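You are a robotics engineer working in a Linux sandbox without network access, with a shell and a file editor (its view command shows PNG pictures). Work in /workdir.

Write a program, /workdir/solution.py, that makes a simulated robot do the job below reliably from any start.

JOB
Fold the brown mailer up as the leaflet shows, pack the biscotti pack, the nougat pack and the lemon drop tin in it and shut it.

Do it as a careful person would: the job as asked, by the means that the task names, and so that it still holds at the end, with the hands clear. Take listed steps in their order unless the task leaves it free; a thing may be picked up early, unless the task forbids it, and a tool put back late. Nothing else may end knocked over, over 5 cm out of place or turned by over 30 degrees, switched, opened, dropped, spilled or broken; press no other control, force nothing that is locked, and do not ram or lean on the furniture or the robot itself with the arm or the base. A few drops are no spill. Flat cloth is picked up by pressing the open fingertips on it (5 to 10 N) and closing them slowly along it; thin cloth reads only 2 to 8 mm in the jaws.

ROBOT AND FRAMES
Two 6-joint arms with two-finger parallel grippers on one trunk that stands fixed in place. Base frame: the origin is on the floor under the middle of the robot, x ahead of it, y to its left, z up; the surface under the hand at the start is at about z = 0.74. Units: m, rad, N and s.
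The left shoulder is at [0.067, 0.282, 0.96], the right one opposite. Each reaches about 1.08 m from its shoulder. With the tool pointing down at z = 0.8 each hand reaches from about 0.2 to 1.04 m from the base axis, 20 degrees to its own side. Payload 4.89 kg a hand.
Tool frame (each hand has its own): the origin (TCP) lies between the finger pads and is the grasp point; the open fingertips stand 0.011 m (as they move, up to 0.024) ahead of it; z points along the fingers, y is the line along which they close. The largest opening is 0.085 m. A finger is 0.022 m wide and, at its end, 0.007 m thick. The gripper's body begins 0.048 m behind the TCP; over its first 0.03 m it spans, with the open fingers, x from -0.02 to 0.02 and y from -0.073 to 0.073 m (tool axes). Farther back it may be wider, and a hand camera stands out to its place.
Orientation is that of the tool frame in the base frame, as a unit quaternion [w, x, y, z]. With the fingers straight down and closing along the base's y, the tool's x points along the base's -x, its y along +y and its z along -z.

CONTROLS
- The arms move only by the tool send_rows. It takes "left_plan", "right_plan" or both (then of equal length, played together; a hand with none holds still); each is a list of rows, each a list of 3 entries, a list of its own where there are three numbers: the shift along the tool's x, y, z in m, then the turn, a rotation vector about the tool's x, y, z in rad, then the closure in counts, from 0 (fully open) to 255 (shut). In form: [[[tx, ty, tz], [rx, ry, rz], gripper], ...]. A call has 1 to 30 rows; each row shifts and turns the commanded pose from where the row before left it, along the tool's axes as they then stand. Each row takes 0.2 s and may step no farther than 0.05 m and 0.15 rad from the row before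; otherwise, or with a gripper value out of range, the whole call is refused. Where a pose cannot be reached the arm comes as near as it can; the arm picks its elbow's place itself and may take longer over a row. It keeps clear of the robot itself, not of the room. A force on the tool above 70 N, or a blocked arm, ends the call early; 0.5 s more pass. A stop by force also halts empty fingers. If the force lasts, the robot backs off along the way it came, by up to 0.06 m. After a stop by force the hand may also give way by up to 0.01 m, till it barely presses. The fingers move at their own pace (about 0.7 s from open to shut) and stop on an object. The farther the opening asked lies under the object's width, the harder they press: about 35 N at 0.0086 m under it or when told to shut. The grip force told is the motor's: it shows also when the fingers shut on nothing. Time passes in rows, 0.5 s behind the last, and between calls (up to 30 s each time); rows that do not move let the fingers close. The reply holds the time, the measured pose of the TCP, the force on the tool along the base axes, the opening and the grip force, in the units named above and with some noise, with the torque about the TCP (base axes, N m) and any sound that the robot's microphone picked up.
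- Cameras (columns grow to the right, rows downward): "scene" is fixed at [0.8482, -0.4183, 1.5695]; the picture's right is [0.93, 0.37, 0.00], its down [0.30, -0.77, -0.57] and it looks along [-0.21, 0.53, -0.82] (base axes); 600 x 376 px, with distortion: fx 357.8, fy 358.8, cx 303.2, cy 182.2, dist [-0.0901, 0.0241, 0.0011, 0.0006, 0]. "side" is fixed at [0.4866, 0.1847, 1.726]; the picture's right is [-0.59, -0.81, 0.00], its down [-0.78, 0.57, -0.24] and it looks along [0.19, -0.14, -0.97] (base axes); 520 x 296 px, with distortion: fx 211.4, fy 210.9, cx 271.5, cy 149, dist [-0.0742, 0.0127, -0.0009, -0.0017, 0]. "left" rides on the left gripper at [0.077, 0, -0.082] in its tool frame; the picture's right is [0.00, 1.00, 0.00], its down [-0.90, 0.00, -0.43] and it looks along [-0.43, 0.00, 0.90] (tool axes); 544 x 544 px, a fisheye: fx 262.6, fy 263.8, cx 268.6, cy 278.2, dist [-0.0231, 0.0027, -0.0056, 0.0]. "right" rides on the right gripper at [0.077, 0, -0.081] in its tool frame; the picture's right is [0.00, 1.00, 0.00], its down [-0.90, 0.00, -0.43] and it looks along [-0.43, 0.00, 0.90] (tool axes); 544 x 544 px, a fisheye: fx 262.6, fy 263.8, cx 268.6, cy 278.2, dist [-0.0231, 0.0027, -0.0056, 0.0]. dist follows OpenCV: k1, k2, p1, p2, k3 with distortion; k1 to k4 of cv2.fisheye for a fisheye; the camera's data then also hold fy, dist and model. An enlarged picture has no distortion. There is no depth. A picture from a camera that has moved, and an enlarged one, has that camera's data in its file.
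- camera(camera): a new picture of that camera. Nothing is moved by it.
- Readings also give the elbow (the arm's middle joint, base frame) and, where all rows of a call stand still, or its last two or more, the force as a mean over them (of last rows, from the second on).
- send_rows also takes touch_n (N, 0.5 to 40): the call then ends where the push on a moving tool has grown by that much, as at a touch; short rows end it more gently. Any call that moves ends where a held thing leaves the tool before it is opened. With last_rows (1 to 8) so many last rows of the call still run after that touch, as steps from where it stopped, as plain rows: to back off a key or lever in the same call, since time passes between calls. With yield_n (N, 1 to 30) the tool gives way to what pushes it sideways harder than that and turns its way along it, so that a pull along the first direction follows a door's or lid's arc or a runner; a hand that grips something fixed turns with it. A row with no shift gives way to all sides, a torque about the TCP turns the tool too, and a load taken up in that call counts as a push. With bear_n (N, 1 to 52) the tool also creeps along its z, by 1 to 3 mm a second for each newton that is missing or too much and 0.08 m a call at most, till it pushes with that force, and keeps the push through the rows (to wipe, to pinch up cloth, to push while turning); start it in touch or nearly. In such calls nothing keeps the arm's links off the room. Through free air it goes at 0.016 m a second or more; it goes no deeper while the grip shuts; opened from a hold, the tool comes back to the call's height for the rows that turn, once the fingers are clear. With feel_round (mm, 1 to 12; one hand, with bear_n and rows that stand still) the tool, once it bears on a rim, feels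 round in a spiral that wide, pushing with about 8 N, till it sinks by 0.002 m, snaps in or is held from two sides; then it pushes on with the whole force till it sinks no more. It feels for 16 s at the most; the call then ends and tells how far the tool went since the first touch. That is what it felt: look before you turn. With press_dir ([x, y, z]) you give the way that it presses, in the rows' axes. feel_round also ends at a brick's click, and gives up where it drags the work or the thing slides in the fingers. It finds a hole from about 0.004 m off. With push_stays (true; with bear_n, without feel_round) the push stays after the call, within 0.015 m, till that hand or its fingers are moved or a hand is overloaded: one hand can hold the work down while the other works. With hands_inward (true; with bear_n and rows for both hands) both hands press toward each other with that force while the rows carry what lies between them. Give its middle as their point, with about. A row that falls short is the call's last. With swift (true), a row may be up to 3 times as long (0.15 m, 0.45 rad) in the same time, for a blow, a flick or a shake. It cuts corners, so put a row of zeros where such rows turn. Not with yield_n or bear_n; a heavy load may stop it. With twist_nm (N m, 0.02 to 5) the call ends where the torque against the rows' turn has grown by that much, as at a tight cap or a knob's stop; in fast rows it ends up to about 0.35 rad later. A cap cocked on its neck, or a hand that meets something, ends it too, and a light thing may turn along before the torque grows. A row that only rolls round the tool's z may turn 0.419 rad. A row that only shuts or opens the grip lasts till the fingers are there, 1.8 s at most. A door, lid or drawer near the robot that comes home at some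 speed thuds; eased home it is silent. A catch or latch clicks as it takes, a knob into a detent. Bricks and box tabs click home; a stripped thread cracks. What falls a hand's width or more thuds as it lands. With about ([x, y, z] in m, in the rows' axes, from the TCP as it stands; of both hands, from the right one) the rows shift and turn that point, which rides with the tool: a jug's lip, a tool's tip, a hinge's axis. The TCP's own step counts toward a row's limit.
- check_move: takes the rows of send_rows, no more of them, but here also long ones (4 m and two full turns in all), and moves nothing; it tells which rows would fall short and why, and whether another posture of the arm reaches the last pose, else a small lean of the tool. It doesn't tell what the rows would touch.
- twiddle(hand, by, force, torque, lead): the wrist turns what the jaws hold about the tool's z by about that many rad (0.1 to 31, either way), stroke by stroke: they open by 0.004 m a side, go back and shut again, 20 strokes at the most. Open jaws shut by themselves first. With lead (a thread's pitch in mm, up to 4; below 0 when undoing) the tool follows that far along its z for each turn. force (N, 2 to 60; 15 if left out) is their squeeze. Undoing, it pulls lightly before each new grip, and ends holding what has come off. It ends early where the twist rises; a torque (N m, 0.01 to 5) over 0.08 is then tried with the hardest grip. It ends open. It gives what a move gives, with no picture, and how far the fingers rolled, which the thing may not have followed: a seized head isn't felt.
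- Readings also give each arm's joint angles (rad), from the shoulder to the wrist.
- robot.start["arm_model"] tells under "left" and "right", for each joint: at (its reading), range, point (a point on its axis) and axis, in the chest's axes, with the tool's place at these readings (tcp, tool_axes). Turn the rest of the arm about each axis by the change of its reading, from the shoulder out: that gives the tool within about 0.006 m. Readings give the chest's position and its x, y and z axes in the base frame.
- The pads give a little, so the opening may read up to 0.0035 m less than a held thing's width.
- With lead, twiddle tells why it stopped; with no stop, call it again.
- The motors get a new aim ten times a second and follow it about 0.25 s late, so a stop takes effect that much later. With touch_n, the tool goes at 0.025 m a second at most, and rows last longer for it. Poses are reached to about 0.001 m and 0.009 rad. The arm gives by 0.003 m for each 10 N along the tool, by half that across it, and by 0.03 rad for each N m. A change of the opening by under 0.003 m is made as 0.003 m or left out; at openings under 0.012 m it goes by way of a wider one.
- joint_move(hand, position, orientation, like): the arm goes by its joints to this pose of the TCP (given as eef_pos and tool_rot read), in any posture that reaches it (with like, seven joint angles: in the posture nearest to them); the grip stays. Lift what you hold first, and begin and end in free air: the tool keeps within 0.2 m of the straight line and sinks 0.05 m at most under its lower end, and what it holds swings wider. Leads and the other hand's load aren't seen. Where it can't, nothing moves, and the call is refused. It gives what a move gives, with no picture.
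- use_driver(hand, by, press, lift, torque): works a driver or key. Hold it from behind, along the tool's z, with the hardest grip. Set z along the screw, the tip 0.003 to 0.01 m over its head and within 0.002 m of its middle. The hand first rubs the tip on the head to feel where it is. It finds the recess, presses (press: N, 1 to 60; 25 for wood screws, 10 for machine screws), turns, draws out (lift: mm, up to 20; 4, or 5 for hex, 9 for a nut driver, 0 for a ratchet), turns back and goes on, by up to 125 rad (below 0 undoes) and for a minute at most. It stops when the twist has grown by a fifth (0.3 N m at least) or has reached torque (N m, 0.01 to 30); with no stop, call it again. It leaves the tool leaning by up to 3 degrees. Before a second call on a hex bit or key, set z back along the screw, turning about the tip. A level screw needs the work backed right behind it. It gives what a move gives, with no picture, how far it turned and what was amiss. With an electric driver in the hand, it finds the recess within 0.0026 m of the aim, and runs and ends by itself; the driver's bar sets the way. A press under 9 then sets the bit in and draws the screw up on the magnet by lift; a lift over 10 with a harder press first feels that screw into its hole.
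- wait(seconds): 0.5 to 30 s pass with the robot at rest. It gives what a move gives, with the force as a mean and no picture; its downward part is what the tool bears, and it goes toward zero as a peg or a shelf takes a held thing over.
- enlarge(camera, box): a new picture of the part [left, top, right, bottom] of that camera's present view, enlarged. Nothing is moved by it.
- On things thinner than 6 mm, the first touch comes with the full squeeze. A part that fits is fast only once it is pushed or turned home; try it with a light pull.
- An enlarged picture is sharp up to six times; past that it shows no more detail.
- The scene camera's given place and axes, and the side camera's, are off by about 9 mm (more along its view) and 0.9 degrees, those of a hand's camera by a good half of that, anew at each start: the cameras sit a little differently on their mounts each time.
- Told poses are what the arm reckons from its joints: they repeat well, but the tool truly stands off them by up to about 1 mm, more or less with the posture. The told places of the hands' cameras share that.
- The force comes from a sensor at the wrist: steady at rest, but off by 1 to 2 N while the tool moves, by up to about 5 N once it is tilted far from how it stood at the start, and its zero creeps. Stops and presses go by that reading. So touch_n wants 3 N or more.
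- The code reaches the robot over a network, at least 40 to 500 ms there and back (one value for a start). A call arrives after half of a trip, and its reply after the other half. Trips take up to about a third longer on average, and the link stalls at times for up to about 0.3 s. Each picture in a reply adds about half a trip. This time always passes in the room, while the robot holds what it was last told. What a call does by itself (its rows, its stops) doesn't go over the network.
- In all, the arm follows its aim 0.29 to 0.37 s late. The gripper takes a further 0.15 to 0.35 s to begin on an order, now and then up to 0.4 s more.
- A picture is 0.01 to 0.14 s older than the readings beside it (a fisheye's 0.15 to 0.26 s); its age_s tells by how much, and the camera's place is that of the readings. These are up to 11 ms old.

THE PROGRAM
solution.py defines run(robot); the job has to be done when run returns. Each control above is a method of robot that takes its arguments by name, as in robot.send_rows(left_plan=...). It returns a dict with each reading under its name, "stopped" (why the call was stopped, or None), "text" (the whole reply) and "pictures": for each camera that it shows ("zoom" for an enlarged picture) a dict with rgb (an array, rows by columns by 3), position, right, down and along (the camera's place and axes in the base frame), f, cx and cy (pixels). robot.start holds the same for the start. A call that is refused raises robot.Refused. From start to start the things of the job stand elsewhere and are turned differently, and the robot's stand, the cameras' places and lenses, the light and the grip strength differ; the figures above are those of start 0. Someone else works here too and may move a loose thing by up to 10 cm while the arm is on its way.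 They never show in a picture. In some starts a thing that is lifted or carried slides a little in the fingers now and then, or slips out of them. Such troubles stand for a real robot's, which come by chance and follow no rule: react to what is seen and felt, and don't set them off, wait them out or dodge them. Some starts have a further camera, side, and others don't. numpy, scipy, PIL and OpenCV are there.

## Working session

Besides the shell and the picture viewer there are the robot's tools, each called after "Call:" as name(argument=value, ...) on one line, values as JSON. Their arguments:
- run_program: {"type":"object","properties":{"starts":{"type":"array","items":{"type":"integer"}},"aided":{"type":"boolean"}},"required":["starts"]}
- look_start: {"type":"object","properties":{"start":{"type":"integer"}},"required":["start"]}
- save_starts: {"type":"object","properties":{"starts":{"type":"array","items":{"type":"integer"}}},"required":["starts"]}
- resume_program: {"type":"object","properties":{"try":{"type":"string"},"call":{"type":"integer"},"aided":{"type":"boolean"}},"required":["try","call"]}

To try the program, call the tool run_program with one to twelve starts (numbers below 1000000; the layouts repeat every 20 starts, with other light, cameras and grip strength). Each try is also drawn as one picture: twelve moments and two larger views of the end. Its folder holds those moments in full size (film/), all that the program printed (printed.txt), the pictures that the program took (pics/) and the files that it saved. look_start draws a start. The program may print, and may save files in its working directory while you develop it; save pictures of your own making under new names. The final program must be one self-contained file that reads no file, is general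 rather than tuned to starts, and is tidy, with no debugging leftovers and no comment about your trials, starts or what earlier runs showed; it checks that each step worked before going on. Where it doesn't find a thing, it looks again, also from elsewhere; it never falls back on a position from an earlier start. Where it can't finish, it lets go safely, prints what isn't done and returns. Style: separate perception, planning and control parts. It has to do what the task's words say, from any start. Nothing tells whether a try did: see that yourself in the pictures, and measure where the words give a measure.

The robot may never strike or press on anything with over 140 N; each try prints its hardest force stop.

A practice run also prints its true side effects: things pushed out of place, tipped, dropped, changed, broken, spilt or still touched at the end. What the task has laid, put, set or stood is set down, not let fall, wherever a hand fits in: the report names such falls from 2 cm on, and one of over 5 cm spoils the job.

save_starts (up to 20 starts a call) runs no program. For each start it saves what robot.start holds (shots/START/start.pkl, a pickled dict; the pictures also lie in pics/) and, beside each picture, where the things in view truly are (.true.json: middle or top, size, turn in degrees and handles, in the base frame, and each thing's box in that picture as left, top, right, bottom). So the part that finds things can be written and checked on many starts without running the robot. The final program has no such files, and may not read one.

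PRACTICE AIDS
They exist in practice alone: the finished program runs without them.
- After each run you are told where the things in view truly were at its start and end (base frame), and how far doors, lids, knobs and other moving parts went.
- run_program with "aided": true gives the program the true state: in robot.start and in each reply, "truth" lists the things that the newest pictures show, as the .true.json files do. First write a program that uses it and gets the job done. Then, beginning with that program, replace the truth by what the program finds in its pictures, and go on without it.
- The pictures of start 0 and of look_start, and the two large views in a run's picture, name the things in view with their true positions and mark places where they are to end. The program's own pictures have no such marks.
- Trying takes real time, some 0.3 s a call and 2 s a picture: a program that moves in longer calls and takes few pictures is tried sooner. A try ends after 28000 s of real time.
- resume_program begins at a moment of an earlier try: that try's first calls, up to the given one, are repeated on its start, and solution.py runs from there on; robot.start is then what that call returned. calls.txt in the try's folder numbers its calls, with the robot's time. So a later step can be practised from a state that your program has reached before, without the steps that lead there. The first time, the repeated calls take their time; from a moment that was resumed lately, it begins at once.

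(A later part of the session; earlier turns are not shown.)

```bash
cd /workdir && cat src/d_planning.py
```

```text
# ======================================================================================================
# Planning: where things go
# ======================================================================================================

# Opposite edges of the flat blank: the point between them, the direction to the left hand's, half their distance.
SPANS = [(np.array(middle), sign * across, half) for middle, across, half in (
    ([0, 76.5, 0], X, 144.8), ([0, -76.5, 0], X, 144.8), ([0, 175.7, 0], X, 135.9), ([28, 77.9, 0], Y, 189.6))
    for sign in (1, -1)]
FARTHEST = 570.0
SPOTS = {BISCOTTI: (-24.0, -1.0, CARD), NOUGAT: (-24.0, -1.0, CARD + BISCOTTI.thickness), TIN: (59.0, -1.0, CARD)}


def bare_spot(table, near):
    """A spot of bare table with room around it, near a point."""
    points = grid_points(near[2])
    cost = np.where(grown(~table.bare, 45), np.inf, np.linalg.norm(points - near, axis=-1))
    return points[np.unravel_index(np.argmin(cost), GRID_SIZE)]


def choose_workplace(table, z):
    """Where to fold: lid away from the robot, clear of the furniture, the front wall well on the top."""
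    def cost(frame):
        room, rest = table.to_fixed(frame.point(MAILER.rim)).min(), table.to_edge(frame.point([25, -125, 0]))[0]
        x, y, _ = frame.origin
        return 0.2 * abs(x - 555) + 0.5 * abs(y) + 3 * max(0, 35 - room) + 3 * max(0, 30 - rest)

    return min((Frame([x, y, z], -90) for x in range(420, 700, 5) for y in range(-120, 121, 20)), key=cost)


def folding_place(workplace):
    """With its walls up, the mailer has to be near enough for the hands to reach behind it."""
    return Frame(np.minimum(workplace.origin, [FARTHEST, np.inf, np.inf]), workplace.yaw)


def blank_path(table, start, goal):
    """Close-set frames that lead the flat blank to the goal while it keeps off the furniture."""
    def room(frame):
        return table.to_fixed(frame.point(MAILER.rim)).min()

    middle, swing = 45 * Y, wrap(goal.yaw - start.yaw)
    a, b = start.point(middle), goal.point(middle)
    count = int(max(np.linalg.norm(b - a) / 8, abs(swing) / 2.5)) + 2
    path = []
    for k, share in enumerate(np.linspace(0, 1, count + 1)):
        yaw = start.yaw + share * swing
        wanted = min(20, room(start) + 4 * k, room(goal) + 4 * (count - k))
        options = [Frame(a + share * (b - a) - turn(Z, yaw) @ middle - back * X, yaw) for back in range(0, 120, 3)]
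        path.append(next((frame for frame in options if room(frame) >= wanted), options[-1]))
    return path


def between_pads(frame, span, height, play):
    """Poses that set one pad of each hand against two opposite edges of the flat blank."""
    middle, across, half = span
    poses = {}
    for hand, s in SIDE.items():
        R = axes(leaning(-s * across, 6), np.cross(Z, across))
        poses[hand] = frame.pose(middle - s * (half + play) * across + height * Z, R, 64, pad(R, 64, -s * across))
    return poses


def first_stroke(table, path):
    """The span by which the hands can take the blank farthest along its path, and that part of the path."""
    def askew(frame, span):
        return abs(wrap(heading(frame.R @ span[1]) - 90))

    def fits(frame, span):
        pads = [frame.point(span[0] + s * (span[2] + 10) * span[1]) for s in (-1, 1)]
        return askew(frame, span) < 72 and table.to_edge(pads).min() > 12 and table.to_fixed(pads).min() > 40

    strokes = [(span, list(itertools.takewhile(lambda frame: fits(frame, span), path))) for span in SPANS]
    return max(strokes, key=lambda stroke: len(stroke[1]))


def zone_of_work(path):
    """The cells that the blank sweeps or that the hands need around its final place."""
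    swept = np.any([footprint(MAILER, state_of(frame)) for frame in path], axis=0)
    final = np.any([footprint(MAILER, state_of(frame)) for frame in (path[-1], folding_place(path[-1]))], axis=0)
    return grown(swept, 25) | grown(final, 70)


def parking_place(table, zone, shape, goods):
    """The nearest free place outside the zone of work."""
    state = goods[shape]
    others = np.any([footprint(s, goods[s]) for s in goods if s is not shape], axis=0)
    points = grid_points(state["z"])
    far = np.linalg.norm(points - frame_of(state).origin, axis=-1)
    in_reach = (points[..., 0] > 340) & (np.hypot(points[..., 0], np.abs(points[..., 1]) - 282) < 800)
    for margin in (1.0, 0.5):
        blocked = grown(zone, 15) | grown(~table.top, 50 * margin) | grown(table.fixed, 70 * margin) | grown(others, 60 * margin)
        options = []
        for yaw in (0, 90):
            outline = footprint(shape, dict(x=0, y=0, z=0, yaw=yaw), (41, 41), -20 * CELL)
            cost = np.where((cv2.dilate(np.uint8(blocked), outline) == 0) & in_reach, far, np.inf)
            cell = np.unravel_index(np.argmin(cost), GRID_SIZE)
            options.append((cost[cell], yaw, points[cell]))
        cost, yaw, point = min(options, key=lambda option: option[0])
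        if np.isfinite(cost):
            return Frame(point, yaw)
    raise Trouble(f"there is no free place for the {shape.name}")


def grasp(hand, shape, frame, extra=0.0):
    """The grip from above across a good's width, the camera toward the robot and the hand's own side."""
    own_side = np.array([-1, -SIDE[hand], 0])
    camera = frame.R[:, 0] * np.sign(frame.R[:, 0] @ own_side + 1e-9)
    pose = Frame(frame.origin, 0).pose(5 * Z, axes(-Z, camera), shape.width)
    return pose.opened(min(OPEN, shape.width + extra))


def free_grasp(hand, shape, state, to_obstacle):
    """The grip whose open fingers have the most room."""
    def merit(pose):
        fingers = [pose.p + pose.R @ [x, s * (pose.opening / 2 + 7), 0] for x in (-11, 0, 11) for s in (-1, 1)]
        return min(to_obstacle(fingers).min(), 10) + 0.2 * pose.opening

    yaws = (45 * SIDE[hand], 0, 90, -45 * SIDE[hand]) if shape is TIN else (state["yaw"],)
    return max((grasp(hand, shape, frame_of({**state, "yaw": yaw}), extra) for yaw in yaws for extra in (32, 22, 12)),
               key=merit)


def extent(shape, state, box):
    """How far a good reaches from the tray's middle, along its length and across."""
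    return np.abs(box.local(frame_of(state).point(shape.rim))[:, :2]).max(axis=0)


def lookout(hand, point, outward):
    """A pose high beside a point; the camera is on the robot's side or turned outward from there."""
    s = SIDE[hand]
    return Frame(point, 0).pose([0, -s * 210, 300], axes(-Z, [-cos(outward), -s * sin(outward), 0]), OPEN)


# ======================================================================================================
# Planning: hand poses on the mailer
# ======================================================================================================

class Crease:
    """A fold line, the direction in which its panel lies when flat and the one to which it rises."""

    def __init__(self, origin, out, up=Z):
        self.origin, self.out, self.up = np.array(origin, float), unit(out), unit(up)

    def along(self, deg):
        return cos(deg) * self.out + sin(deg) * self.up

    def behind(self, deg):
        return sin(deg) * self.out - cos(deg) * self.up

    def at(self, deg, radius, off=0.0):
        return self.origin + radius * self.along(deg) + off * self.behind(deg)


FRONT = Crease([0, -HALF_Y, CARD / 2], -Y)
PRISED = Crease([25, -HALF_Y, CARD / 2], -Y)
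BACK = Crease([0, HALF_Y, CARD / 2], Y)
LID = Crease([0, 55.5, WALL + CARD / 2], Z, -Y)

# Stages of rolling a side wall: the inner pad's x, the fingertips' z, the opening and the hand's lean.
STAND_UP = [(215, 130, 80, 10), (215, 68, 80, 10), (165, 82, 80, 10), (110, 96, 80, 10), (92, 90, 80, 10), (78, 76, 80, 10)]
STAND_UP_AGAIN = [(215, 130, 80, 10), (215, 72, 80, 10), (100, 72, 80, 10), (78, 68, 80, 10)]
ROLL_IN = [(71, 62, 80, 10), (70, 52, 80, 10), (66, 46, 40, 10), (65, 28, 37, 10), (65, 13, 37, 10), (72, 13, 30, 10),
           (78, 13, 23, 10), (84, 13, 17, 10), (88, 13, 13, 10), (85, 13, 19, 10), (85, 33, 19, 45), (94.7, 33, SHUT, 45)]


def side_crease(hand):
    return Crease([SIDE[hand] * HALF_X, 0, CARD / 2], SIDE[hand] * X)


def tuck_crease(lid):
    return Crease(LID.at(lid, LID_LENGTH), LID.along(lid), -LID.behind(lid))


def pad(R, opening, toward):
    """The middle of the tip of that finger's pad which stands on the given side."""
    return np.array([0, np.sign(R[:, 1] @ toward) * opening / 2, 0])


def knuckle(R, toward):
    """The spot of the shut fingertips that stands out most toward a direction."""
    d = np.clip(6 * R.T @ unit(toward), -1, 1)
    return np.array([11 * d[0], 5 * d[1], 0])


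def swung(box, crease, pose, deg):
    """A pose turned about a fold line."""
    Q, centre = turn(box.R @ np.cross(crease.out, crease.up), deg), box.point(crease.origin)
    return Pose(centre + Q @ (pose.p - centre), Q @ pose.R, pose.opening)


def carried(pose, old, new):
    """The pose that keeps its place on a thing which moves from one frame to another."""
    return Pose(new.point(old.local(pose.p)), new.R @ old.R.T @ pose.R, pose.opening)


def aside(box, hand, height, opening=SHUT):
    """Where an idle hand waits and watches."""
    return Frame(box.origin, -90).pose([SIDE[hand] * 250, -40, height], axes(-Z, [SIDE[hand], -1, 0]), opening)


def on_base(box, hand, z):
    """The shut fingertips hold the base down: the left hand behind the front wall, the right one in the middle."""
    spot, R = {LEFT: ((-5, 12), axes(leaning([-1, 0.6, 0], 42), [-1, -1, 0])),
               RIGHT: ((0, -10), axes(leaning([1, -0.6, 0], 20), -Y))}[hand]
    return box.pose([*spot, z], R, SHUT, knuckle(R, -Z))


def at_front_edge(box, z, opening=50):
    """The right hand's outer pad stands just before the flat front wall's end."""
    R = axes(leaning(-Y, np.degrees(4.6 / opening)), X)
    return box.pose([25, -HALF_Y - WALL - 6, z], R, opening, pad(R, opening, -Y))


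def cradle(box, crease, length, deg, slope, camera, opening, overlap):
    """The outer finger, rising at `slope`, carries a panel's end."""
    R = axes(-crease.along(slope), camera)
    tip = crease.at(deg, length, CARD / 2) - overlap * crease.along(max(deg, slope))
    return box.pose(tip, R, opening, pad(R, opening, crease.behind(slope)))


def front_grip(box, hand, deg, x=25, lean=0, radius=36):
    s = SIDE[hand]
    return box.pose(FRONT.at(deg, radius) + s * x * X, axes(-cos(lean) * FRONT.along(deg) - sin(lean) * s * X, s * X))


def under_lid(box, deg):
    """The left hand's lower finger lies under the lid's far corner, at the root of the wing."""
    x, radius = np.interp(deg, [7.5, 90], [66, 62]), np.interp(deg, [7.5, 90], [169, 148])
    fingers, behind = leaning(-X, np.interp(deg, [7.5, 45], [56, 45])), BACK.behind(deg)
    jaws = unit(behind - fingers * (behind @ fingers))
    tip = BACK.at(deg, radius, CARD / 2) - x * X + (87 - x) * behind * (fingers @ behind) / fingers[0]
    return box.pose(tip, np.column_stack([np.cross(jaws, fingers), jaws, fingers]), OPEN, [0, OPEN / 2, 0])


def lid_grip(box, hand, back, lid):
    """The pinch on the lid across its wing."""
    s = SIDE[hand]
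    upright = box.pose(BACK.at(90, 142) + s * 56 * X, axes(leaning(s * X, 45), s * X))
    return swung(box, BACK, swung(box, LID, upright, lid), back - 90)


def behind_ear(box, hand, wall, wall_deg, deg, off=CARD / 2):
    s, stages = SIDE[hand], [0, 60, 90, 115, 140, 160]
    columns = {FRONT: ([35, 35, 35, 30, 22, 15], [12, 3, 0, -3, -8, -14], [0, 0, 0, 0, 0, 0]),
               BACK: ([40, 40, 35, 25, 15, 10], [15, -5, -25, -30, -35, -35], [0, 8, 12, 8, -1, -7])}[wall]
    outward, backward, give = (np.interp(deg, stages, column) for column in columns)
    tilt = wall_deg + give
    ear = Crease(wall.at(tilt, 27.5 + off / tan(tilt)) + s * 94.8 * X, s * X, -wall.behind(tilt))
    R = axes(-wall.along(tilt) - tan(outward) * s * X - tan(backward) * wall.behind(tilt), s * X)
    return box.pose(ear.at(deg, 37, off), R, SHUT, knuckle(R, -ear.behind(deg)))


def side_grip(box, hand, deg, slope):
    """The pinch on the inner wall, just beyond the outer wall's end."""
    side = side_crease(hand)
    tip = side.at(deg, 58) + 7 * side.along((deg + slope) / 2) + 28 * side.along(slope)
    return box.pose(tip, axes(-side.along(slope) + 0.14 * Y, -Y))


def straddle(box, hand, x, z, opening, lean):
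    """The fingers stand on both sides of a side wall, the inner pad at x."""
    y = np.interp(lean, [10, 45], [0, 3])
    return box.pose([SIDE[hand] * (x + opening / 2), y, z], axes(leaning(-Y, lean), -Y), opening)


def on_wall_top(box, side, x, z):
    """The other hand reaches across the tray and bears on a side wall's top."""
    s = SIDE[side]
    R = axes([1.43 * s, 0.42, -1], [-0.3 * s, -1, 0])
    return box.pose([s * x, 13, z], R, SHUT, knuckle(R, -Z))


def top_grip(box, hand, lid, tuck=None):
    """The pinch from above on the lid's far end or, with its angle given, on the tuck flap."""
    s = SIDE[hand]
    pose = box.pose(LID.at(0, 92 if tuck is None else LID_LENGTH + 17) + s * 30 * X, axes(leaning(s * X, 20), s * X))
    return swung(box, LID, swung(box, tuck_crease(0), pose, tuck or 0), lid)


def behind_wing(box, hand, lid, deg, off=CARD / 2):
    s, stages = SIDE[hand], [0, 45, 90, 115, 140, 160]
    outward, forward = np.interp(deg, stages, [40, 40, 40, 35, 30, 24]), np.interp(deg, stages, [-12, -5, 10, 25, 35, 40])
    wing = Crease(LID.at(0, 66) + s * 86.9 * X, s * X, -Y)
    R = axes([-s * tan(outward), tan(forward), -1], s * X)
    return swung(box, LID, box.pose(wing.at(deg, 37, off), R, SHUT, knuckle(R, -wing.behind(deg))), lid)


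def on_rim(box, x, z):
    """The right hand's shut fingertips bear on the right wall's top from outside."""
    return box.pose([x, -15, z], axes(leaning(X, 22), X), SHUT, [-4, 0, 0])


def on_lid(box, lid, lean, opening):
    """The left hand's far fingertip bears on the lid's outside."""
    R = axes(leaning(-Y, lean), -X)
    return box.pose(LID.at(lid, 80, -1), R, opening, pad(R, opening, Y))


def astride(box, lid, tuck, opening=None):
    """One fingertip bears on the lid and the other on the tuck flap."""
    span = LID.at(lid, 80, -1) - tuck_crease(lid).at(tuck, 32, -1)
    return on_lid(box, lid, heading(span[1:]), opening or np.linalg.norm(span))
```

```bash
cd /workdir && sed -n 1,360p src/f_job.py
```

```text
# ======================================================================================================
# The job
# ======================================================================================================

TABLE_HEIGHT = 740.0
LOW, HIGH = 140.0, 275.0


class Job:
    """Each step can start over from hands that are clear of the work."""

    def __init__(self, robot):
        self.arms, self.eyes = Arms(robot), Eyes(robot)
        self.faults = (Trouble, robot.Refused, ValueError, cv2.error)
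        self.z, self.table, self.workplace = TABLE_HEIGHT, None, None
        self.mailer, self.goods, self.packed, self.first_seat = None, {}, [], np.nan

    def plan(self):
        """The steps in their order, each with the folds that it works on."""
        walls, lid = ("lid", "front", "back"), ("lid", "left wing", "right wing")
        side = {hand: (*walls, hand + " outer", hand + " top", hand + " inner") for hand in HANDS}
        return [("find the mailer and the goods", self.survey, ()),
                ("bring the blank to the workplace", self.calibrate_fixed, ()),
                ("fold the front wall up", self.fold_front, ("front",)),
                ("fold the back wall up", self.fold_back, walls),
                *[(f"fold the {hand} ears in", partial(self.fold_ears, hand), walls) for hand in (RIGHT, LEFT)],
                *[(f"roll and lock the {hand} wall", partial(self.fold_side, hand), side[hand]) for hand in (RIGHT, LEFT)],
                ("lean the lid back", self.open_lid, ("lid",)),
                *[(f"pack the {shape.name}", partial(self.pack, shape), ("lid",)) for shape in GOODS],
                *[(f"fold the {hand} wing in", partial(self.fold_wing, hand), lid) for hand in HANDS],
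                ("fold the tuck flap", self.fold_tuck, (*lid, "tuck")),
                ("shut the lid", self.shut_lid, (*lid, "tuck"))]

    def attempt(self, what, step, folds, tries=8):
        for _ in range(tries):
            try:
                if self.workplace:
                    self.set_up()
                step()
                return True
            except self.faults as fault:
                print(f"While trying to {what}: {fault}.")
            with suppress(*self.faults):
                self.let_go()
                if self.workplace:
                    self.look(*folds)
        return False

    def let_go(self):
        """Puts down or releases what the hands hold and takes them clear of the work."""
        arms = self.arms
        arms.holds = {hand: arms.holds[hand] if arms.carried(hand) else None for hand in HANDS}
        for hand in sorted(HANDS, key=arms.gripping):
            arms.resync(hand)
            if arms.carried(hand):
                self.put_aside(hand, arms.carried(hand))
            elif arms.gripping(hand) or arms.aim[hand].tip()[2] < self.z + 190:
                with suppress(Trouble):
                    if arms.gripping(hand):
                        arms.grip(hand, 50 if arms.opening(hand) < 2 * CARD else OPEN)
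                    arms.go(hand, arms.aim[hand].backed(70), step=15)
                    arms.resync(hand)
        if self.workplace:
            self.stand_aside()

    def stand_aside(self):
        self.arms.travel({hand: aside(self.box, hand, 200, OPEN) for hand in HANDS}, self.ceiling())

    def set_up(self):
        """Clears the workplace and brings the mailer there, again whenever someone has moved things."""
        for _ in range(16):
            flat, zone = self.angle("front") < 45, self.zone()
            in_the_way = [shape for shape in GOODS if np.any(zone & footprint(shape, self.goods[shape]))]
            if in_the_way and self.angle("left outer") < 80:
                self.let_go()
                self.put_aside(self.pick(in_the_way[0]), in_the_way[0])
            elif self.box.near(self.place(), *((15, 4) if flat else (30, 8))):
                return
            elif flat:
                self.slide_blank()
            else:
                self.carry_mailer()
        raise Trouble("the mailer does not get to the workplace")

    # ---- looking ----

    @property
    def box(self):
        return frame_of(self.mailer)

    def angle(self, name):
        return self.mailer.get(name, 0.0)

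    def place(self):
        return self.workplace if self.angle("front") < 45 else folding_place(self.workplace)

    def zone(self):
        return zone_of_work(blank_path(self.table, self.box, self.place()))

    def ceiling(self):
        """The height at which the fingertips pass over everything."""
        return self.z + (HIGH if self.angle("back") > 5 else LOW)

    def in_tray(self, state):
        return self.angle("left outer") > 80 and np.all(np.abs(self.box.local(frame_of(state).origin)[:2]) < (HALF_X, HALF_Y))

    def look(self, *angles):
        """Updates the mailer's place, the named fold angles and the place of any good that has been moved."""
        views = self.eyes.plain() + self.eyes.enlarged(self.box.point([0, 40, 50]), 250)
        self.mailer = follow(MAILER, self.mailer, views, angles)
        for shape, state in self.goods.items():
            own, bare = shares(shape, state, views)
            if shape not in self.packed and shape.name not in self.arms.holds.values() and bare > own + 300:
                self.goods[shape] = self.seek(shape, views) or state

    def look_around(self, point):
        views = []
        for outward in (90, -60):
            self.arms.travel({hand: lookout(hand, point, outward) for hand in HANDS}, self.z + HIGH)
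            views += self.eyes.plain()
        return views

    def look_inside(self, hand):
        above = self.box.pose([SIDE[hand] * -50, -5, 150], axes(-Z, SIDE[hand] * X), 60)
        self.arms.travel({hand: above, other(hand): aside(self.box, other(hand), HIGH)}, self.ceiling())
        self.look()
        return self.eyes.plain([hand])

    def approach(self, goals, *angles):
        """Takes the hands to poses that depend on the mailer's place, which a look from there has to confirm."""
        box = self.box
        self.arms.travel(goals(box), self.ceiling())
        self.look(*angles)
        require(self.box.near(box, 10, 4), "the mailer has been moved")
        return self.box

    def survey(self):
        def blank_in(views):
            return find(MAILER, views, self.z, grown(table_top(views, self.z)[1], 60))

        views = self.eyes.plain()
        blank = blank_in(views)
        for ahead in (450, 650):
            if blank is None:
                views += self.look_around([ahead, 0, self.z])
                blank = blank_in(views)
        require(blank, "the mailer is not in sight")
        middle = frame_of(blank).point(45 * Y)
        spot = bare_spot(Table(views, self.z, blank), middle - 200 * Y)
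        self.arms.travel({RIGHT: Frame(spot, 0).pose(25 * Z, axes(-Z, -X))}, self.z + HIGH)
        self.z = self.arms.feel(RIGHT, 55)
        views = self.look_around(middle * [1, 0.5, 0] + self.z * Z)
        blank = blank_in(views)
        require(blank, "the mailer is not in sight")
        self.mailer = self.eyes.calibrate(blank, views, HANDS)
        self.calibrate_fixed()
        self.table = Table(views, self.z, self.mailer)
        for shape in GOODS:
            self.locate(shape, views)
        self.table = Table(views, self.z, self.mailer, self.goods)
        self.workplace = choose_workplace(self.table, self.z)

    def calibrate_fixed(self):
        views = self.eyes.plain() + self.eyes.enlarged(self.box.point(45 * Y), 260)
        self.mailer = self.eyes.calibrate(self.mailer, views, self.eyes.fixed)

    def seek(self, shape, views):
        """A good's state on the table or in the tray, if the views show it."""
        state = find(shape, views, self.z, self.table.top & ~self.table.fixed)
        if state and self.in_tray(state):
            return confirm(shape, {**state, "z": self.z + SPOTS[shape][2]}, views, z=10)
        return state

    def locate(self, shape, views):
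        """Finds a good where it was, else anywhere in view, else from other places."""
        state = shape in self.goods and confirm(shape, self.goods[shape], views) or self.seek(shape, views)
        if not state and self.angle("left outer") > 80:
            state = self.seek(shape, self.look_inside(RIGHT))
        for side in (0, 150, -100):
            state = state or self.seek(shape, self.look_around([520, side, self.z]))
        require(state, f"the {shape.name} is not in sight")
        self.goods[shape] = state
        return frame_of(state)

    # ---- handling the goods ----

    def pick(self, shape):
        """Grips a good from above and lifts it a little; returns the hand."""
        arms = self.arms
        for _ in range(6):
            state = self.goods[shape]
            place, inside = frame_of(state), self.in_tray(state)
            hand = LEFT if place.origin[1] > self.box.origin[1] else RIGHT
            if inside:
                grip = grasp(hand, shape, Frame(place.origin, self.box.yaw) if shape is TIN else place, 12)
            else:
                others = [footprint(s, self.goods[s]) for s in GOODS if s is not shape]
                grip = free_grasp(hand, shape, state, distance_to(np.any(others + [self.table.fixed], axis=0)))
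            arms.travel({hand: grip.shifted(75 * Z), other(hand): aside(self.box, other(hand), HIGH)}, self.ceiling())
            if not self.locate(shape, self.eyes.plain([hand])).near(place, 3, 4, shape.period):
                continue
            arms.travel({hand: grip.shifted(30 * Z)}, self.ceiling())
            free = arms.shift(hand, -30 * Z, touch_n=4)
            own, bare = shares(shape, self.goods[shape], self.eyes.plain([hand]))
            if free and bare < 0.2 * own:
                arms.clasp(hand, shape.name, shape.width)
                self.first_seat = self.seat(hand, shape)
                arms.shift(hand, 16 * Z, step=8)
                return hand
            arms.shift(hand, 70 * Z)
        raise Trouble(f"the {shape.name} cannot be gripped")

    def seat(self, hand, shape):
        """How far toward the camera a held good is seen to sit in the fingers; NaN if that cannot be seen."""
        now = self.arms.aim[hand]
        sole = now.p - grasp(hand, shape, Frame(0 * Z, 0)).p
        seen = confirm(shape, state_of(Frame(sole, heading(now.R[:, 0]))), self.eyes.plain([hand]), z=4)
        return (frame_of(seen).origin - sole) @ now.R[:, 0] if seen else np.nan

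    def placing(self, hand, shape, place):
        """The pose that puts a held good at a place, allowing for how far it has slid in the fingers."""
        goal, slid = grasp(hand, shape, place), self.seat(hand, shape) - self.first_seat
        return goal.shifted(-slid * goal.R[:, 0] if abs(slid) > 1.5 else 0).opened(self.arms.aim[hand].opening)

    def set_down(self, hand, shape, place):
        """Lowers a held good until it rests and lets go of it."""
        arms, pose = self.arms, self.placing(hand, shape, place)
        arms.arrive({hand: [pose.shifted((arms.aim[hand].p - pose.p) * Z), pose.shifted(14 * Z)]}, step=14)
        for _ in range(3):
            if arms.go(hand, pose.shifted(-Z), touch_n=4):
                break
        arms.grip(hand, shape.width + 6)
        self.goods[shape] = state_of(place)
        arms.shift(hand, 75 * Z, step=20)

    def put_aside(self, hand, shape):
        arms, place = self.arms, parking_place(self.table, self.zone(), shape, self.goods)
        above = grasp(hand, shape, place).opened(arms.aim[hand].opening).shifted(32 * Z)
        arms.travel({hand: above}, self.z + 37 if self.angle("front") < 45 else self.ceiling())
        self.set_down(hand, shape, place)
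        self.locate(shape, self.eyes.plain([hand]))

    def lay_in(self, shape):
        """Lays a good at its spot, where it leaves the wings and the tuck flap room along the walls."""
        def spot():
            return Frame(self.box.point(SPOTS[shape]), self.box.yaw)

        arms, hand = self.arms, self.pick(shape)
        s, over = SIDE[hand], (78 - SPOTS[shape][2]) * Z
        if not self.in_tray(self.goods[shape]):
            beside = grasp(hand, shape, spot()).shifted(over + (s * 235 - SPOTS[shape][0]) * self.box.R[:, 0])
            in_the_clear = s * self.box.local(arms.aim[hand].p)[0] > 200
            arms.travel({hand: beside.opened(arms.aim[hand].opening)}, self.z + 37 if in_the_clear else self.ceiling())
            self.look()
        arms.travel({hand: self.placing(hand, shape, spot()).shifted(over)}, self.z + 83)
        self.look()
        self.set_down(hand, shape, spot())
        views = self.look_inside(hand)
        self.goods[shape] = confirm(shape, state_of(spot()), views) or self.seek(shape, views) or state_of(spot())

    def pack(self, shape):
        for _ in range(3):
            self.lay_in(shape)
            if np.all(extent(shape, self.goods[shape], self.box) < (86, 44)):
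                break
        require(self.in_tray(self.goods[shape]), f"the {shape.name} is not in the mailer")
        self.packed.append(shape)

    # ---- moving the mailer ----

    def slide_blank(self):
        """Takes the flat blank lightly between two pads that rest on the table and leads it toward the workplace."""
        arms, box = self.arms, self.box
        span, frames = first_stroke(self.table, blank_path(self.table, box, self.workplace))
        require(len(frames) > 1, "the hands find no hold on the blank")
        arms.travel(between_pads(box, span, 70, 6), self.ceiling())
        self.look()
        if not self.box.near(box, 4, 1.5):
            return
        box = self.box
        arms.arrive(between_pads(box, span, 7, 6), step=20)
        idle = arms.force(LEFT) - arms.force(RIGHT)
        ground = {hand: arms.feel(hand, 14) - self.z - 0.7 for hand in HANDS}
        require(abs(ground[LEFT] - ground[RIGHT]) < 3.5, "a finger stands on the blank")

        def lead(*stages):
            pairs = [between_pads(frame, span, height, play) for frame, height, play in stages]
            arms.move({hand: [pair[hand].shifted(ground[hand] * Z) for pair in pairs] for hand in HANDS})

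        lead((box, 0, 4), (box, 0, 2))
        for play in np.arange(0.5, -4.1, -0.75):
            lead((box, 0, play), (box, 0, play))
            if (arms.force(LEFT) - arms.force(RIGHT) - idle) @ box.R @ span[1] / 2 > 6:
                break
        lead(*[(frame, 0, play) for frame in frames[1:] + frames[-1:]], (frames[-1], 0, 5), (frames[-1], 20, 5), (frames[-1], 90, 5))
        self.mailer.update(state_of(frames[-1]))
        self.stand_aside()
        self.look()

    def carry_mailer(self):
        """Draws the mailer to the workplace by its front wall."""
        self.let_go()
        self.take_front(RIGHT, 25, 0)
        self.arms.go(RIGHT, carried(self.arms.aim[RIGHT], self.box, self.place()), step=10)
        self.mailer.update(state_of(self.place()))
        self.let_go()
        self.look("front")

    # ---- front and back wall ----

    def hold_base(self, hand, newton):
        self.arms.arrive({hand: on_base(self.box, hand, 20)})
        self.arms.go(hand, on_base(self.box, hand, CARD + 1), step=8)
        self.arms.bear(hand, -Z, newton)

    def leave_base(self, hand):
        self.arms.ease(hand)
        self.arms.travel({hand: aside(self.box, hand, 200)}, self.z + LOW)

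    def prise_front(self):
        """Lifts the front wall's end off the table by the friction of a pad that presses on its edge."""
        arms, box = self.arms, self.box
        arms.arrive({RIGHT: [at_front_edge(box, 70), at_front_edge(box, 7)]})
        require(arms.feel(RIGHT, 14) < self.z + 2, "the finger stands on the front wall")
        arms.shift(RIGHT, box.R @ (7 * Y), step=2.5)
        arms.bear(RIGHT, box.R @ Y, 15)
        stages = (0, 10, 22, 35, 48)
        for a, b in zip(stages, stages[1:]):
            arms.bear(RIGHT, box.R @ -PRISED.along((a + b) / 2), 15, box.R @ (PRISED.at(b, WALL) - PRISED.at(a, WALL)), 3)
        arms.ease(RIGHT, box.R @ PRISED.along(48))
        self.mailer["front"] = 15
        self.look("front")

    def raise_front(self):
        """While the left hand holds the base down, the right one gets under the front wall and pinches it."""
        arms = self.arms
        box = self.approach(lambda box: {LEFT: on_base(box, LEFT, 60), RIGHT: at_front_edge(box, 60)}, "front")
        self.hold_base(LEFT, 38)
        self.look("front")
        require(self.box.near(box, 6, 3), "the mailer has been moved")
        for _ in range(3):
            if self.angle("front") < 11:
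                self.prise_front()
        require(self.angle("front") >= 11, "the front wall does not come up")
        box = self.box
        ramp = [cradle(box, PRISED, WALL, deg, 58, X, 36, 14) for deg in (19, 30, 40, 50, 58)]
        arms.arrive({RIGHT: [ramp[0].shifted(box.R @ [0, -25, up]) for up in (50, 0)]})
        arms.go(RIGHT, ramp, step=6)
        arms.go(RIGHT, front_grip(box, RIGHT, 58).opened(36), step=3)
        arms.pinch(RIGHT, "front wall")
        self.mailer["front"] = 58
        self.leave_base(LEFT)

    def fold_front(self):
        """The crease springs back by about half, so it is bent well past square and held there."""
        if self.angle("front") < 45:
            self.raise_front()
        self.take_front(RIGHT, 25, 0)
```

```bash
cd /workdir && sed -n 360,680p src/f_job.py
```

```text
        self.take_front(RIGHT, 25, 0)
        arms, box = self.arms, self.box
        arms.go(RIGHT, [front_grip(box, RIGHT, deg, radius=38) for deg in steps(self.angle("front"), 142, 7)])
        arms.wait(10)
        arms.go(RIGHT, [front_grip(box, RIGHT, deg, radius=38) for deg in steps(142, 90, 7)])
        self.mailer["front"] = 90
        self.look()

    def take_front(self, hand, x=50, lean=18):
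        """Pinches the front wall and holds it upright."""
        arms = self.arms
        if "front wall" not in arms.holds.values():
            self.mailer["front"] = min(self.angle("front"), 83)
        if arms.holds[hand] != "front wall":
            grip = lambda box, deg: front_grip(box, hand, deg, x, lean)
            box = self.approach(lambda box: {hand: grip(box, self.angle("front")).opened(40).backed(60)}, "front", "back")
            arms.go(hand, grip(box, self.angle("front")).opened(40), step=15)
            arms.pinch(hand, "front wall")
            arms.go(hand, [grip(box, deg) for deg in steps(self.angle("front"), 90, 4)])
            self.mailer["front"] = 90

    def lower(self, hand, pose):
        """Sets the hoisted mailer down by touch; returns False if it lands early, having slid in the fingers."""
        self.arms.go(hand, pose.shifted(30 * Z), step=12)
        self.arms.go(hand, pose, step=2, touch_n=8)
        return self.arms.aim[hand].near(pose, 4, 3) and self.arms.go(hand, pose)

    def raise_back(self):
        """The right hand hoists the blank so that a left finger gets under the lid and raises it with the back wall."""
        arms = self.arms
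        self.take_front(RIGHT, 25, 0)
        box, down = self.box, arms.aim[RIGHT]
        half, up = (down.shifted(box.R @ by) for by in ([0, 5, 55], [0, 19, 110]))
        beside = under_lid(box, 7.5).shifted(box.R @ (-40 * X))
        arms.move({RIGHT: [half, up], LEFT: beside.shifted(70 * Z)}, step=20)
        arms.arrive({LEFT: beside})
        arms.go(LEFT, under_lid(box, 7.5), step=10)
        arms.go(RIGHT, half, step=15)
        self.lower(RIGHT, down)
        arms.withdraw(RIGHT, 30, 60)
        arms.arrive({RIGHT: on_base(box, RIGHT, 110)})
        self.hold_base(RIGHT, 30)
        self.mailer.update(front=82, back=8)
        self.look("back")
        require(self.box.near(box, 12, 5) and self.angle("back") > 3, "the lid does not rest on the finger")
        box = self.box
        arms.go(LEFT, [under_lid(box, deg) for deg in steps(7.5, 90, 5)])
        self.mailer["back"] = 45
        arms.shift(LEFT, box.R @ (41 * Y), step=15)
        arms.pinch(LEFT, "lid")
        self.leave_base(RIGHT)

    def fold_back(self):
        if self.angle("back") < 35:
            self.raise_back()
        else:
            self.take_lid()
        arms = self.arms
        upright = arms.aim[LEFT].shifted(1.5 * Z)
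        arms.go(LEFT, [swung(self.box, BACK, upright, deg) for deg in [0, *steps(0, 53, 6), *steps(53, -15, 6)]])
        arms.withdraw(LEFT, 50, 70)
        self.mailer["back"] = 64
        self.look("front", "back", "lid")
        require(self.angle("back") > 52, "the back wall does not stay up")

    # ---- ears and side walls ----

    def push_flap(self, hand, behind, to, seconds):
        """Folds a small flap with the shut fingertips; `behind` gives their pose for its angle and a stand-off."""
        arms = self.arms
        start, end = behind(0, 19), behind(80, 24)
        arms.arrive({hand: [start.backed(90).shifted(40 * Z), start.backed(45)]})
        arms.go(hand, start, step=25)
        arms.go(hand, [behind(deg, CARD / 2) for deg in steps(0, to, 10)])
        arms.wait(seconds)
        arms.go(hand, [behind(deg, CARD / 2) for deg in steps(to, 80, 13)] + [end, end.backed(75)])

    def fold_ears(self, hand):
        self.take_front(other(hand))
        if self.arms.holds[hand]:
            self.arms.withdraw(hand)
        for name, wall in (("back", BACK), ("front", FRONT)):
            ear = f"{hand} {name} ear"
            if self.angle(ear) <= 40:
                self.look("back")
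                self.push_flap(hand, lambda deg, off: behind_ear(self.box, hand, wall, self.angle(name), deg, off), 148, 6)
                self.mailer[ear] = 85
        ears = f"{hand} back ear", f"{hand} front ear"
        self.look("back", *ears)
        require(min(map(self.angle, ears)) > 40, "an ear does not stay folded")

    def take_lid(self):
        """The left hand pinches the lid and holds the back wall upright."""
        arms = self.arms
        grip = lambda box: lid_grip(box, LEFT, self.angle("back"), self.angle("lid")).opened(OPEN)
        box = self.approach(lambda box: {LEFT: grip(box).backed(70)}, "back")
        arms.go(LEFT, grip(box), step=15)
        arms.pinch(LEFT, "lid")
        way = np.linspace([self.angle("back"), self.angle("lid")], [90, 0], 10)
        arms.go(LEFT, [lid_grip(box, LEFT, *stage) for stage in way] + [lid_grip(box, LEFT, 90, 0).shifted(-Z)])
        self.mailer.update(back=90, lid=0)

    def take_wall(self, hand):
        """Clamps a finished side wall from above."""
        if self.arms.holds[hand] != "side wall":
            box = self.approach(lambda box: {hand: straddle(box, hand, 80, 90, 30, 45)}, "lid")
            self.arms.go(hand, straddle(box, hand, 80, 33, 30, 45), step=12)
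            self.arms.go(hand, straddle(box, hand, 94.7, 33, SHUT, 45).opened(30))
            self.arms.pinch(hand, "side wall", 9)

    def reach_under_side(self, hand):
        """The other hand hoists the tray so that a finger gets under the flap; returns whether its hold is still good."""
        arms, box, holder, side = self.arms, self.box, other(hand), side_crease(hand)
        under, down = cradle(box, side, 121.3, 11.5, 45, -Y, 40, 25), arms.aim[holder]
        beside = under.shifted(box.R @ (45 * side.out))
        arms.travel({hand: beside.shifted(70 * Z)}, self.z + LOW)
        arms.go(holder, down.shifted(46 * Z), step=15)
        arms.arrive({hand: beside})
        arms.go(hand, under, step=10)
        held_fast = self.lower(holder, down)
        arms.go(hand, side_grip(box, hand, 13, 45).opened(40), step=5)
        return held_fast

    def raise_side(self, hand):
        """Pinches the side flap and swings it up."""
        def slope(deg):
            return np.interp(deg, [13, 92], [45, 95])

        arms, box, start, held_fast = self.arms, self.box, self.angle(hand + " outer"), True
        if start < 20:
            start, held_fast = 13, self.reach_under_side(hand)
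        else:
            grip = side_grip(box, hand, start, max(45, start)).opened(70)
            arms.travel({hand: grip.backed(65)}, self.z + LOW)
            arms.go(hand, grip, step=15)
        arms.pinch(hand, "side flap")
        arms.go(hand, [side_grip(box, hand, deg, slope(deg)) for deg in steps(start, 92, 5)]
                + [side_grip(box, hand, deg, deg + 3) for deg in steps(92, 62, 7)])
        arms.withdraw(hand, 50, 60)
        self.mailer.update({hand + " outer": 46, hand + " top": 0, hand + " inner": 3})
        self.look(hand + " outer")
        require(held_fast, "the mailer has slid in the fingers")

    def curled(self, hand):
        return self.angle(hand + " top") + self.angle(hand + " inner") > 50

    def roll_side(self, hand):
        """The open hand stands the outer wall up, rolls the inner wall over the ears and clamps the two."""
        arms = self.arms
        path = [straddle(self.box, hand, *stage) for stage in (STAND_UP_AGAIN if self.curled(hand) else STAND_UP)]
        arms.arrive({hand: path[:2]})
        arms.go(hand, path[2:], step=10)
        self.mailer.update({hand + name: 54 for name in (" outer", " top", " inner")})
        for stage in ROLL_IN:
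            arms.go(hand, straddle(self.box, hand, *stage), step=4)
        arms.pinch(hand, "side wall", 9)

    def press_wall(self, hand, x):
        """Bears on a clamped wall's top and eases the clamp so that it settles; returns whether the push lasted."""
        arms, box, helper = self.arms, self.box, other(hand)
        arms.arrive({helper: on_wall_top(box, hand, x, 72)})
        arms.go(helper, on_wall_top(box, hand, x, 62), step=3)
        sunk = arms.aim[helper].p[2] - 10
        for newton in (15, 25, 35, 45, 52):
            if (arms.clicks < 2 or newton < 40) and arms.aim[helper].p[2] > sunk:
                arms.bear(helper, -Z, newton, rows=6)
        arms.grip(hand, 13)
        lasted = arms.force(helper)[2] > 20 and arms.measured(helper).p[2] > sunk
        arms.pinch(hand, "side wall", 9)
        arms.ease(helper)
        return lasted

    def lock_side(self, hand):
        """The other hand presses the wall's top down until the tabs click into the base."""
        arms, box, helper = self.arms, self.box, other(hand)
        away, near = (on_wall_top(box, hand, x, z).shifted(box.R @ [0, y, 0]) for x, y, z in ((-36, -20, 132), (54, -5, 92)))
        arms.withdraw(helper, 40, 90)
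        arms.go(helper, arms.aim[helper].shifted(box.R @ [0, -70, 10]).opened(SHUT))
        arms.go(helper, [away, near], step=25)
        x = 94.0
        for _ in range(4):
            lasted = self.press_wall(hand, x)
            if lasted and arms.clicks >= 2:
                break
            x += -1.5 if lasted else 1.0
        arms.go(helper, away)
        require(arms.clicks >= 2, "the tabs do not click home")

    def fold_side(self, hand):
        if self.angle(hand + " outer") < 80:
            self.hold_for_side(hand)
            if not self.curled(hand):
                self.raise_side(hand)
            self.arms.clicks = 0
            self.roll_side(hand)
            self.lock_side(hand)
        self.mailer.update({hand + name: 90 for name in (" outer", " top", " inner", " front ear", " back ear")}, front=89, back=89)

    def hold_for_side(self, hand):
        """The other hand holds the tray so that the back wall stands upright."""
        if hand == RIGHT:
            self.take_front(RIGHT, 25, 0)
            self.take_lid()
            self.arms.withdraw(RIGHT)
        else:
            self.take_wall(RIGHT)
        self.look("front", hand + " outer")

    # ---- the lid ----

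    def take_top(self, hand):
        """Pinches the lid's far end from above, or the tuck flap once that is folded."""
        arms, tuck = self.arms, self.angle("tuck")
        if arms.holds[hand] != "lid":
            grip = lambda box: top_grip(box, hand, self.angle("lid"), tuck if tuck > 15 else None).opened(50)
            box = self.approach(lambda box: {hand: grip(box).backed(85)}, "lid")
            arms.go(hand, grip(box), step=20)
            arms.pinch(hand, "lid")

    def open_lid(self):
        """Bends the lid back, so that it leaves room for the hand above the tray."""
        arms = self.arms
        self.take_wall(LEFT)
        self.take_top(RIGHT)
        arms.go(RIGHT, [top_grip(self.box, RIGHT, deg) for deg in steps(self.angle("lid"), -42, 6)])
        arms.wait(4)
        arms.go(RIGHT, [top_grip(self.box, RIGHT, deg) for deg in steps(-42, -20, 6)])
        arms.withdraw(RIGHT, 40, 100)
        arms.withdraw(LEFT, 30, 90)
        arms.travel({hand: aside(self.box, hand, HIGH) for hand in HANDS}, self.ceiling())
        self.mailer["lid"] = -19
        self.look("lid")
        require(self.angle("lid") < -10, "the lid does not stay back")

    def fold_wing(self, hand):
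        arms, wing = self.arms, hand + " wing"
        if arms.holds[hand]:
            arms.withdraw(hand, 40, 100)
        arms.travel({hand: aside(self.box, hand, HIGH)}, self.ceiling())
        self.take_top(other(hand))
        self.push_flap(hand, lambda deg, off: behind_wing(self.box, hand, self.angle("lid"), deg, off), 152, 7)
        self.mailer[wing] = 89
        self.look(wing)
        require(self.angle(wing) > 70, "the wing does not stay folded")

    def hold_rim(self):
        arms, box = self.arms, self.box
        arms.arrive({RIGHT: [on_rim(box, 190, 150), on_rim(box, 135, 75), on_rim(box, 99.6, 68)]})
        arms.go(RIGHT, on_rim(box, 99.6, 61.5), step=3)
        arms.bear(RIGHT, -Z, 18)

    def fold_tuck(self):
        """Swings the flap past square while the lid leans back, which keeps the forearm off the table."""
        arms = self.arms
        self.take_top(LEFT)
        self.hold_rim()
        box, lid, tuck = self.box, self.angle("lid"), self.angle("tuck")
        arms.grip(LEFT, 20)
        arms.go(LEFT, top_grip(box, LEFT, lid, tuck).opened(20), step=15)
        arms.pinch(LEFT, "tuck flap")
        arms.go(LEFT, [top_grip(box, LEFT, np.interp(deg, [tuck, 112], [lid, -36]), deg) for deg in steps(tuck, 112, 7)])
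        arms.wait(6)
        arms.go(LEFT, [top_grip(box, LEFT, np.interp(deg, [68, 112], [lid, -36]), deg) for deg in steps(112, 68, 7)])
        arms.withdraw(LEFT, 40, 60)
        self.mailer["tuck"] = 64
        self.look("lid", "tuck")
        require(self.angle("tuck") > 50, "the tuck flap does not stay folded")

    def tuck_in(self):
        """One finger drives the lid while the other steers the tuck flap in behind the front wall."""
        arms, box, lid, tuck = self.arms, self.box, self.angle("lid"), self.angle("tuck")
        behind, halfway = on_lid(box, lid - 10, -22, OPEN), max(42, lid)
        arms.travel({LEFT: behind.backed(60)}, self.z + 220)
        arms.go(LEFT, behind, step=15)
        arms.go(LEFT, [on_lid(box, deg, np.interp(deg, [-20, 42], [-22, -18]), OPEN) for deg in steps(lid - 10, halfway, 5)])
        require(np.linalg.norm(arms.force(LEFT)) < 15, "a wing catches on a wall")
        arms.go(LEFT, [astride(box, halfway, tuck - 6, w) for w in steps(OPEN, astride(box, halfway, tuck - 6).opening, 4)])
        arms.go(LEFT, [astride(box, halfway, deg) for deg in steps(tuck - 6, 114, 9)])
        arms.go(LEFT, [astride(box, deg, 114) for deg in steps(halfway, 67, 3)])
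        narrow = arms.aim[LEFT].opening
        arms.go(LEFT, [on_lid(box, 67 + k / 2, 42 - 5 * k, narrow) for k in range(1, 9)])
        arms.go(LEFT, [on_lid(box, 72, 0, w) for w in steps(narrow, 46, 4)])

    def shut_lid(self):
        """Presses the lid home, lets go of it and feels just above it whether it has come up again."""
        arms, box = self.arms, self.box
        if arms.force(RIGHT)[2] < 8:
            self.hold_rim()
        if self.angle("lid") < 66:
            self.tuck_in()
        else:
            arms.travel({LEFT: on_lid(box, 58, 0, 46)}, self.z + 220)
        for deg in (78, 84, 88, 90, 92, 94):
            if np.linalg.norm(arms.force(LEFT)) < 25:
                arms.go(LEFT, on_lid(box, deg, 0, 46), step=3)
        arms.wait(8)
        just_above = on_lid(box, 87, 0, 46)
        arms.go(LEFT, just_above.shifted(80 * Z), step=10)
        idle, push = (arms.force_at(LEFT, just_above.shifted(up * Z))[2] for up in (45, 0))
        arms.shift(LEFT, 110 * Z, step=15)
        arms.ease(RIGHT)
        self.mailer.update(lid=90, tuck=90)
        require(push - idle < 1.3, "the lid does not stay shut")
        self.stand_aside()
        self.look("tuck")
        require(self.angle("tuck") > 75, "the tuck flap is not behind the front wall")


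def run(robot):
    job = Job(robot)
    plan = job.plan()
    for k, step in enumerate(plan):
        if not job.attempt(*step):
            print("Not done: " + "; ".join(what for what, _, _ in plan[k:]) + ".")
            return
    print("The mailer is folded, packed and shut.")
```

```bash
cd /workdir && cat runs/067_start1003/calls.txt | cut -c1-220 | sed -n 130,230p; ls runs/067_start1003/pics | tail -60 | head -40; ls runs/067_start1003/film
```

```text
130 182.9 s send_rows
131 187.6 s send_rows
132 187.7 s camera
133 187.8 s camera
134 187.9 s enlarge
135 188.0 s enlarge
136 196.7 s send_rows
137 200.3 s send_rows
138 201.4 s send_rows
139 201.4 s camera
140 201.6 s camera
141 201.7 s enlarge
142 201.8 s enlarge
143 208.2 s send_rows
144 210.8 s send_rows
145 210.9 s camera
146 211.0 s camera
147 211.1 s enlarge
148 211.2 s enlarge
149 218.8 s send_rows
150 221.6 s send_rows
151 221.7 s camera
152 221.8 s camera
153 222.0 s enlarge
154 222.1 s enlarge
155 228.7 s send_rows
156 231.4 s send_rows
157 231.5 s camera
158 231.6 s camera
159 231.7 s enlarge
160 232.0 s enlarge
161 238.6 s send_rows
162 241.3 s send_rows
163 241.4 s camera
164 241.6 s camera
165 241.7 s enlarge
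166 241.8 s enlarge
167 247.8 s send_rows
168 249.2 s send_rows
169 250.9 s send_rows
170 253.5 s send_rows
171 253.7 s camera
172 253.8 s camera
173 253.9 s enlarge
174 254.1 s enlarge
175 261.6 s send_rows
176 264.5 s send_rows
177 264.6 s camera
178 264.7 s camera
179 264.8 s enlarge
180 264.9 s enlarge
181 270.3 s send_rows
182 271.9 s send_rows
183 273.0 s send_rows
184 275.7 s send_rows
185 277.1 s send_rows
186 278.8 s send_rows
187 281.3 s send_rows
188 281.3 s camera
189 281.7 s camera
190 281.8 s enlarge
191 281.9 s enlarge
192 286.2 s send_rows
193 286.3 s camera
194 286.5 s camera
195 286.6 s enlarge
196 286.7 s enlarge
197 290.4 s send_rows
198 292.1 s send_rows
199 293.1 s send_rows
200 297.0 s send_rows
201 298.2 s send_rows
202 299.7 s send_rows
203 301.2 s send_rows
204 302.4 s send_rows
205 306.1 s send_rows
206 307.0 s send_rows
207 308.4 s send_rows
208 309.5 s send_rows
209 312.7 s send_rows
210 313.8 s send_rows
211 314.9 s send_rows
212 316.3 s send_rows
213 317.4 s send_rows
214 318.5 s send_rows
215 320.1 s send_rows
216 321.8 s send_rows
217 323.5 s send_rows
218 326.7 s send_rows
219 326.8 s camera
220 326.9 s camera
221 327.1 s enlarge
222 327.2 s enlarge
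223 334.8 s send_rows
224 336.8 s send_rows
225 336.9 s camera
226 338.2 s send_rows
227 340.1 s send_rows
228 340.1 s camera
229 341.2 s send_rows
230 342.3 s send_rows
311_right.json
311_right.png
314_right.json
314_right.png
317_right.json
317_right.png
320_right.json
320_right.png
323_right.json
323_right.png
327_right.json
327_right.png
330_right.json
330_right.png
333_right.json
333_right.png
336_right.json
336_right.png
339_right.json
339_right.png
343_left.json
343_left.png
344_right.json
344_right.png
345_zoom.json
345_zoom.png
346_zoom.json
346_zoom.png
350_right.json
350_right.png
353_right.json
353_right.png
356_right.json
356_right.png
359_right.json
359_right.png
362_right.json
362_right.png
365_right.json
365_right.png
00_0s.png
01_25s.png
02_43s.png
03_67s.png
04_94s.png
05_122s.png
06_153s.png
07_197s.png
08_254s.png
09_318s.png
10_379s.png
11_463s.png
```

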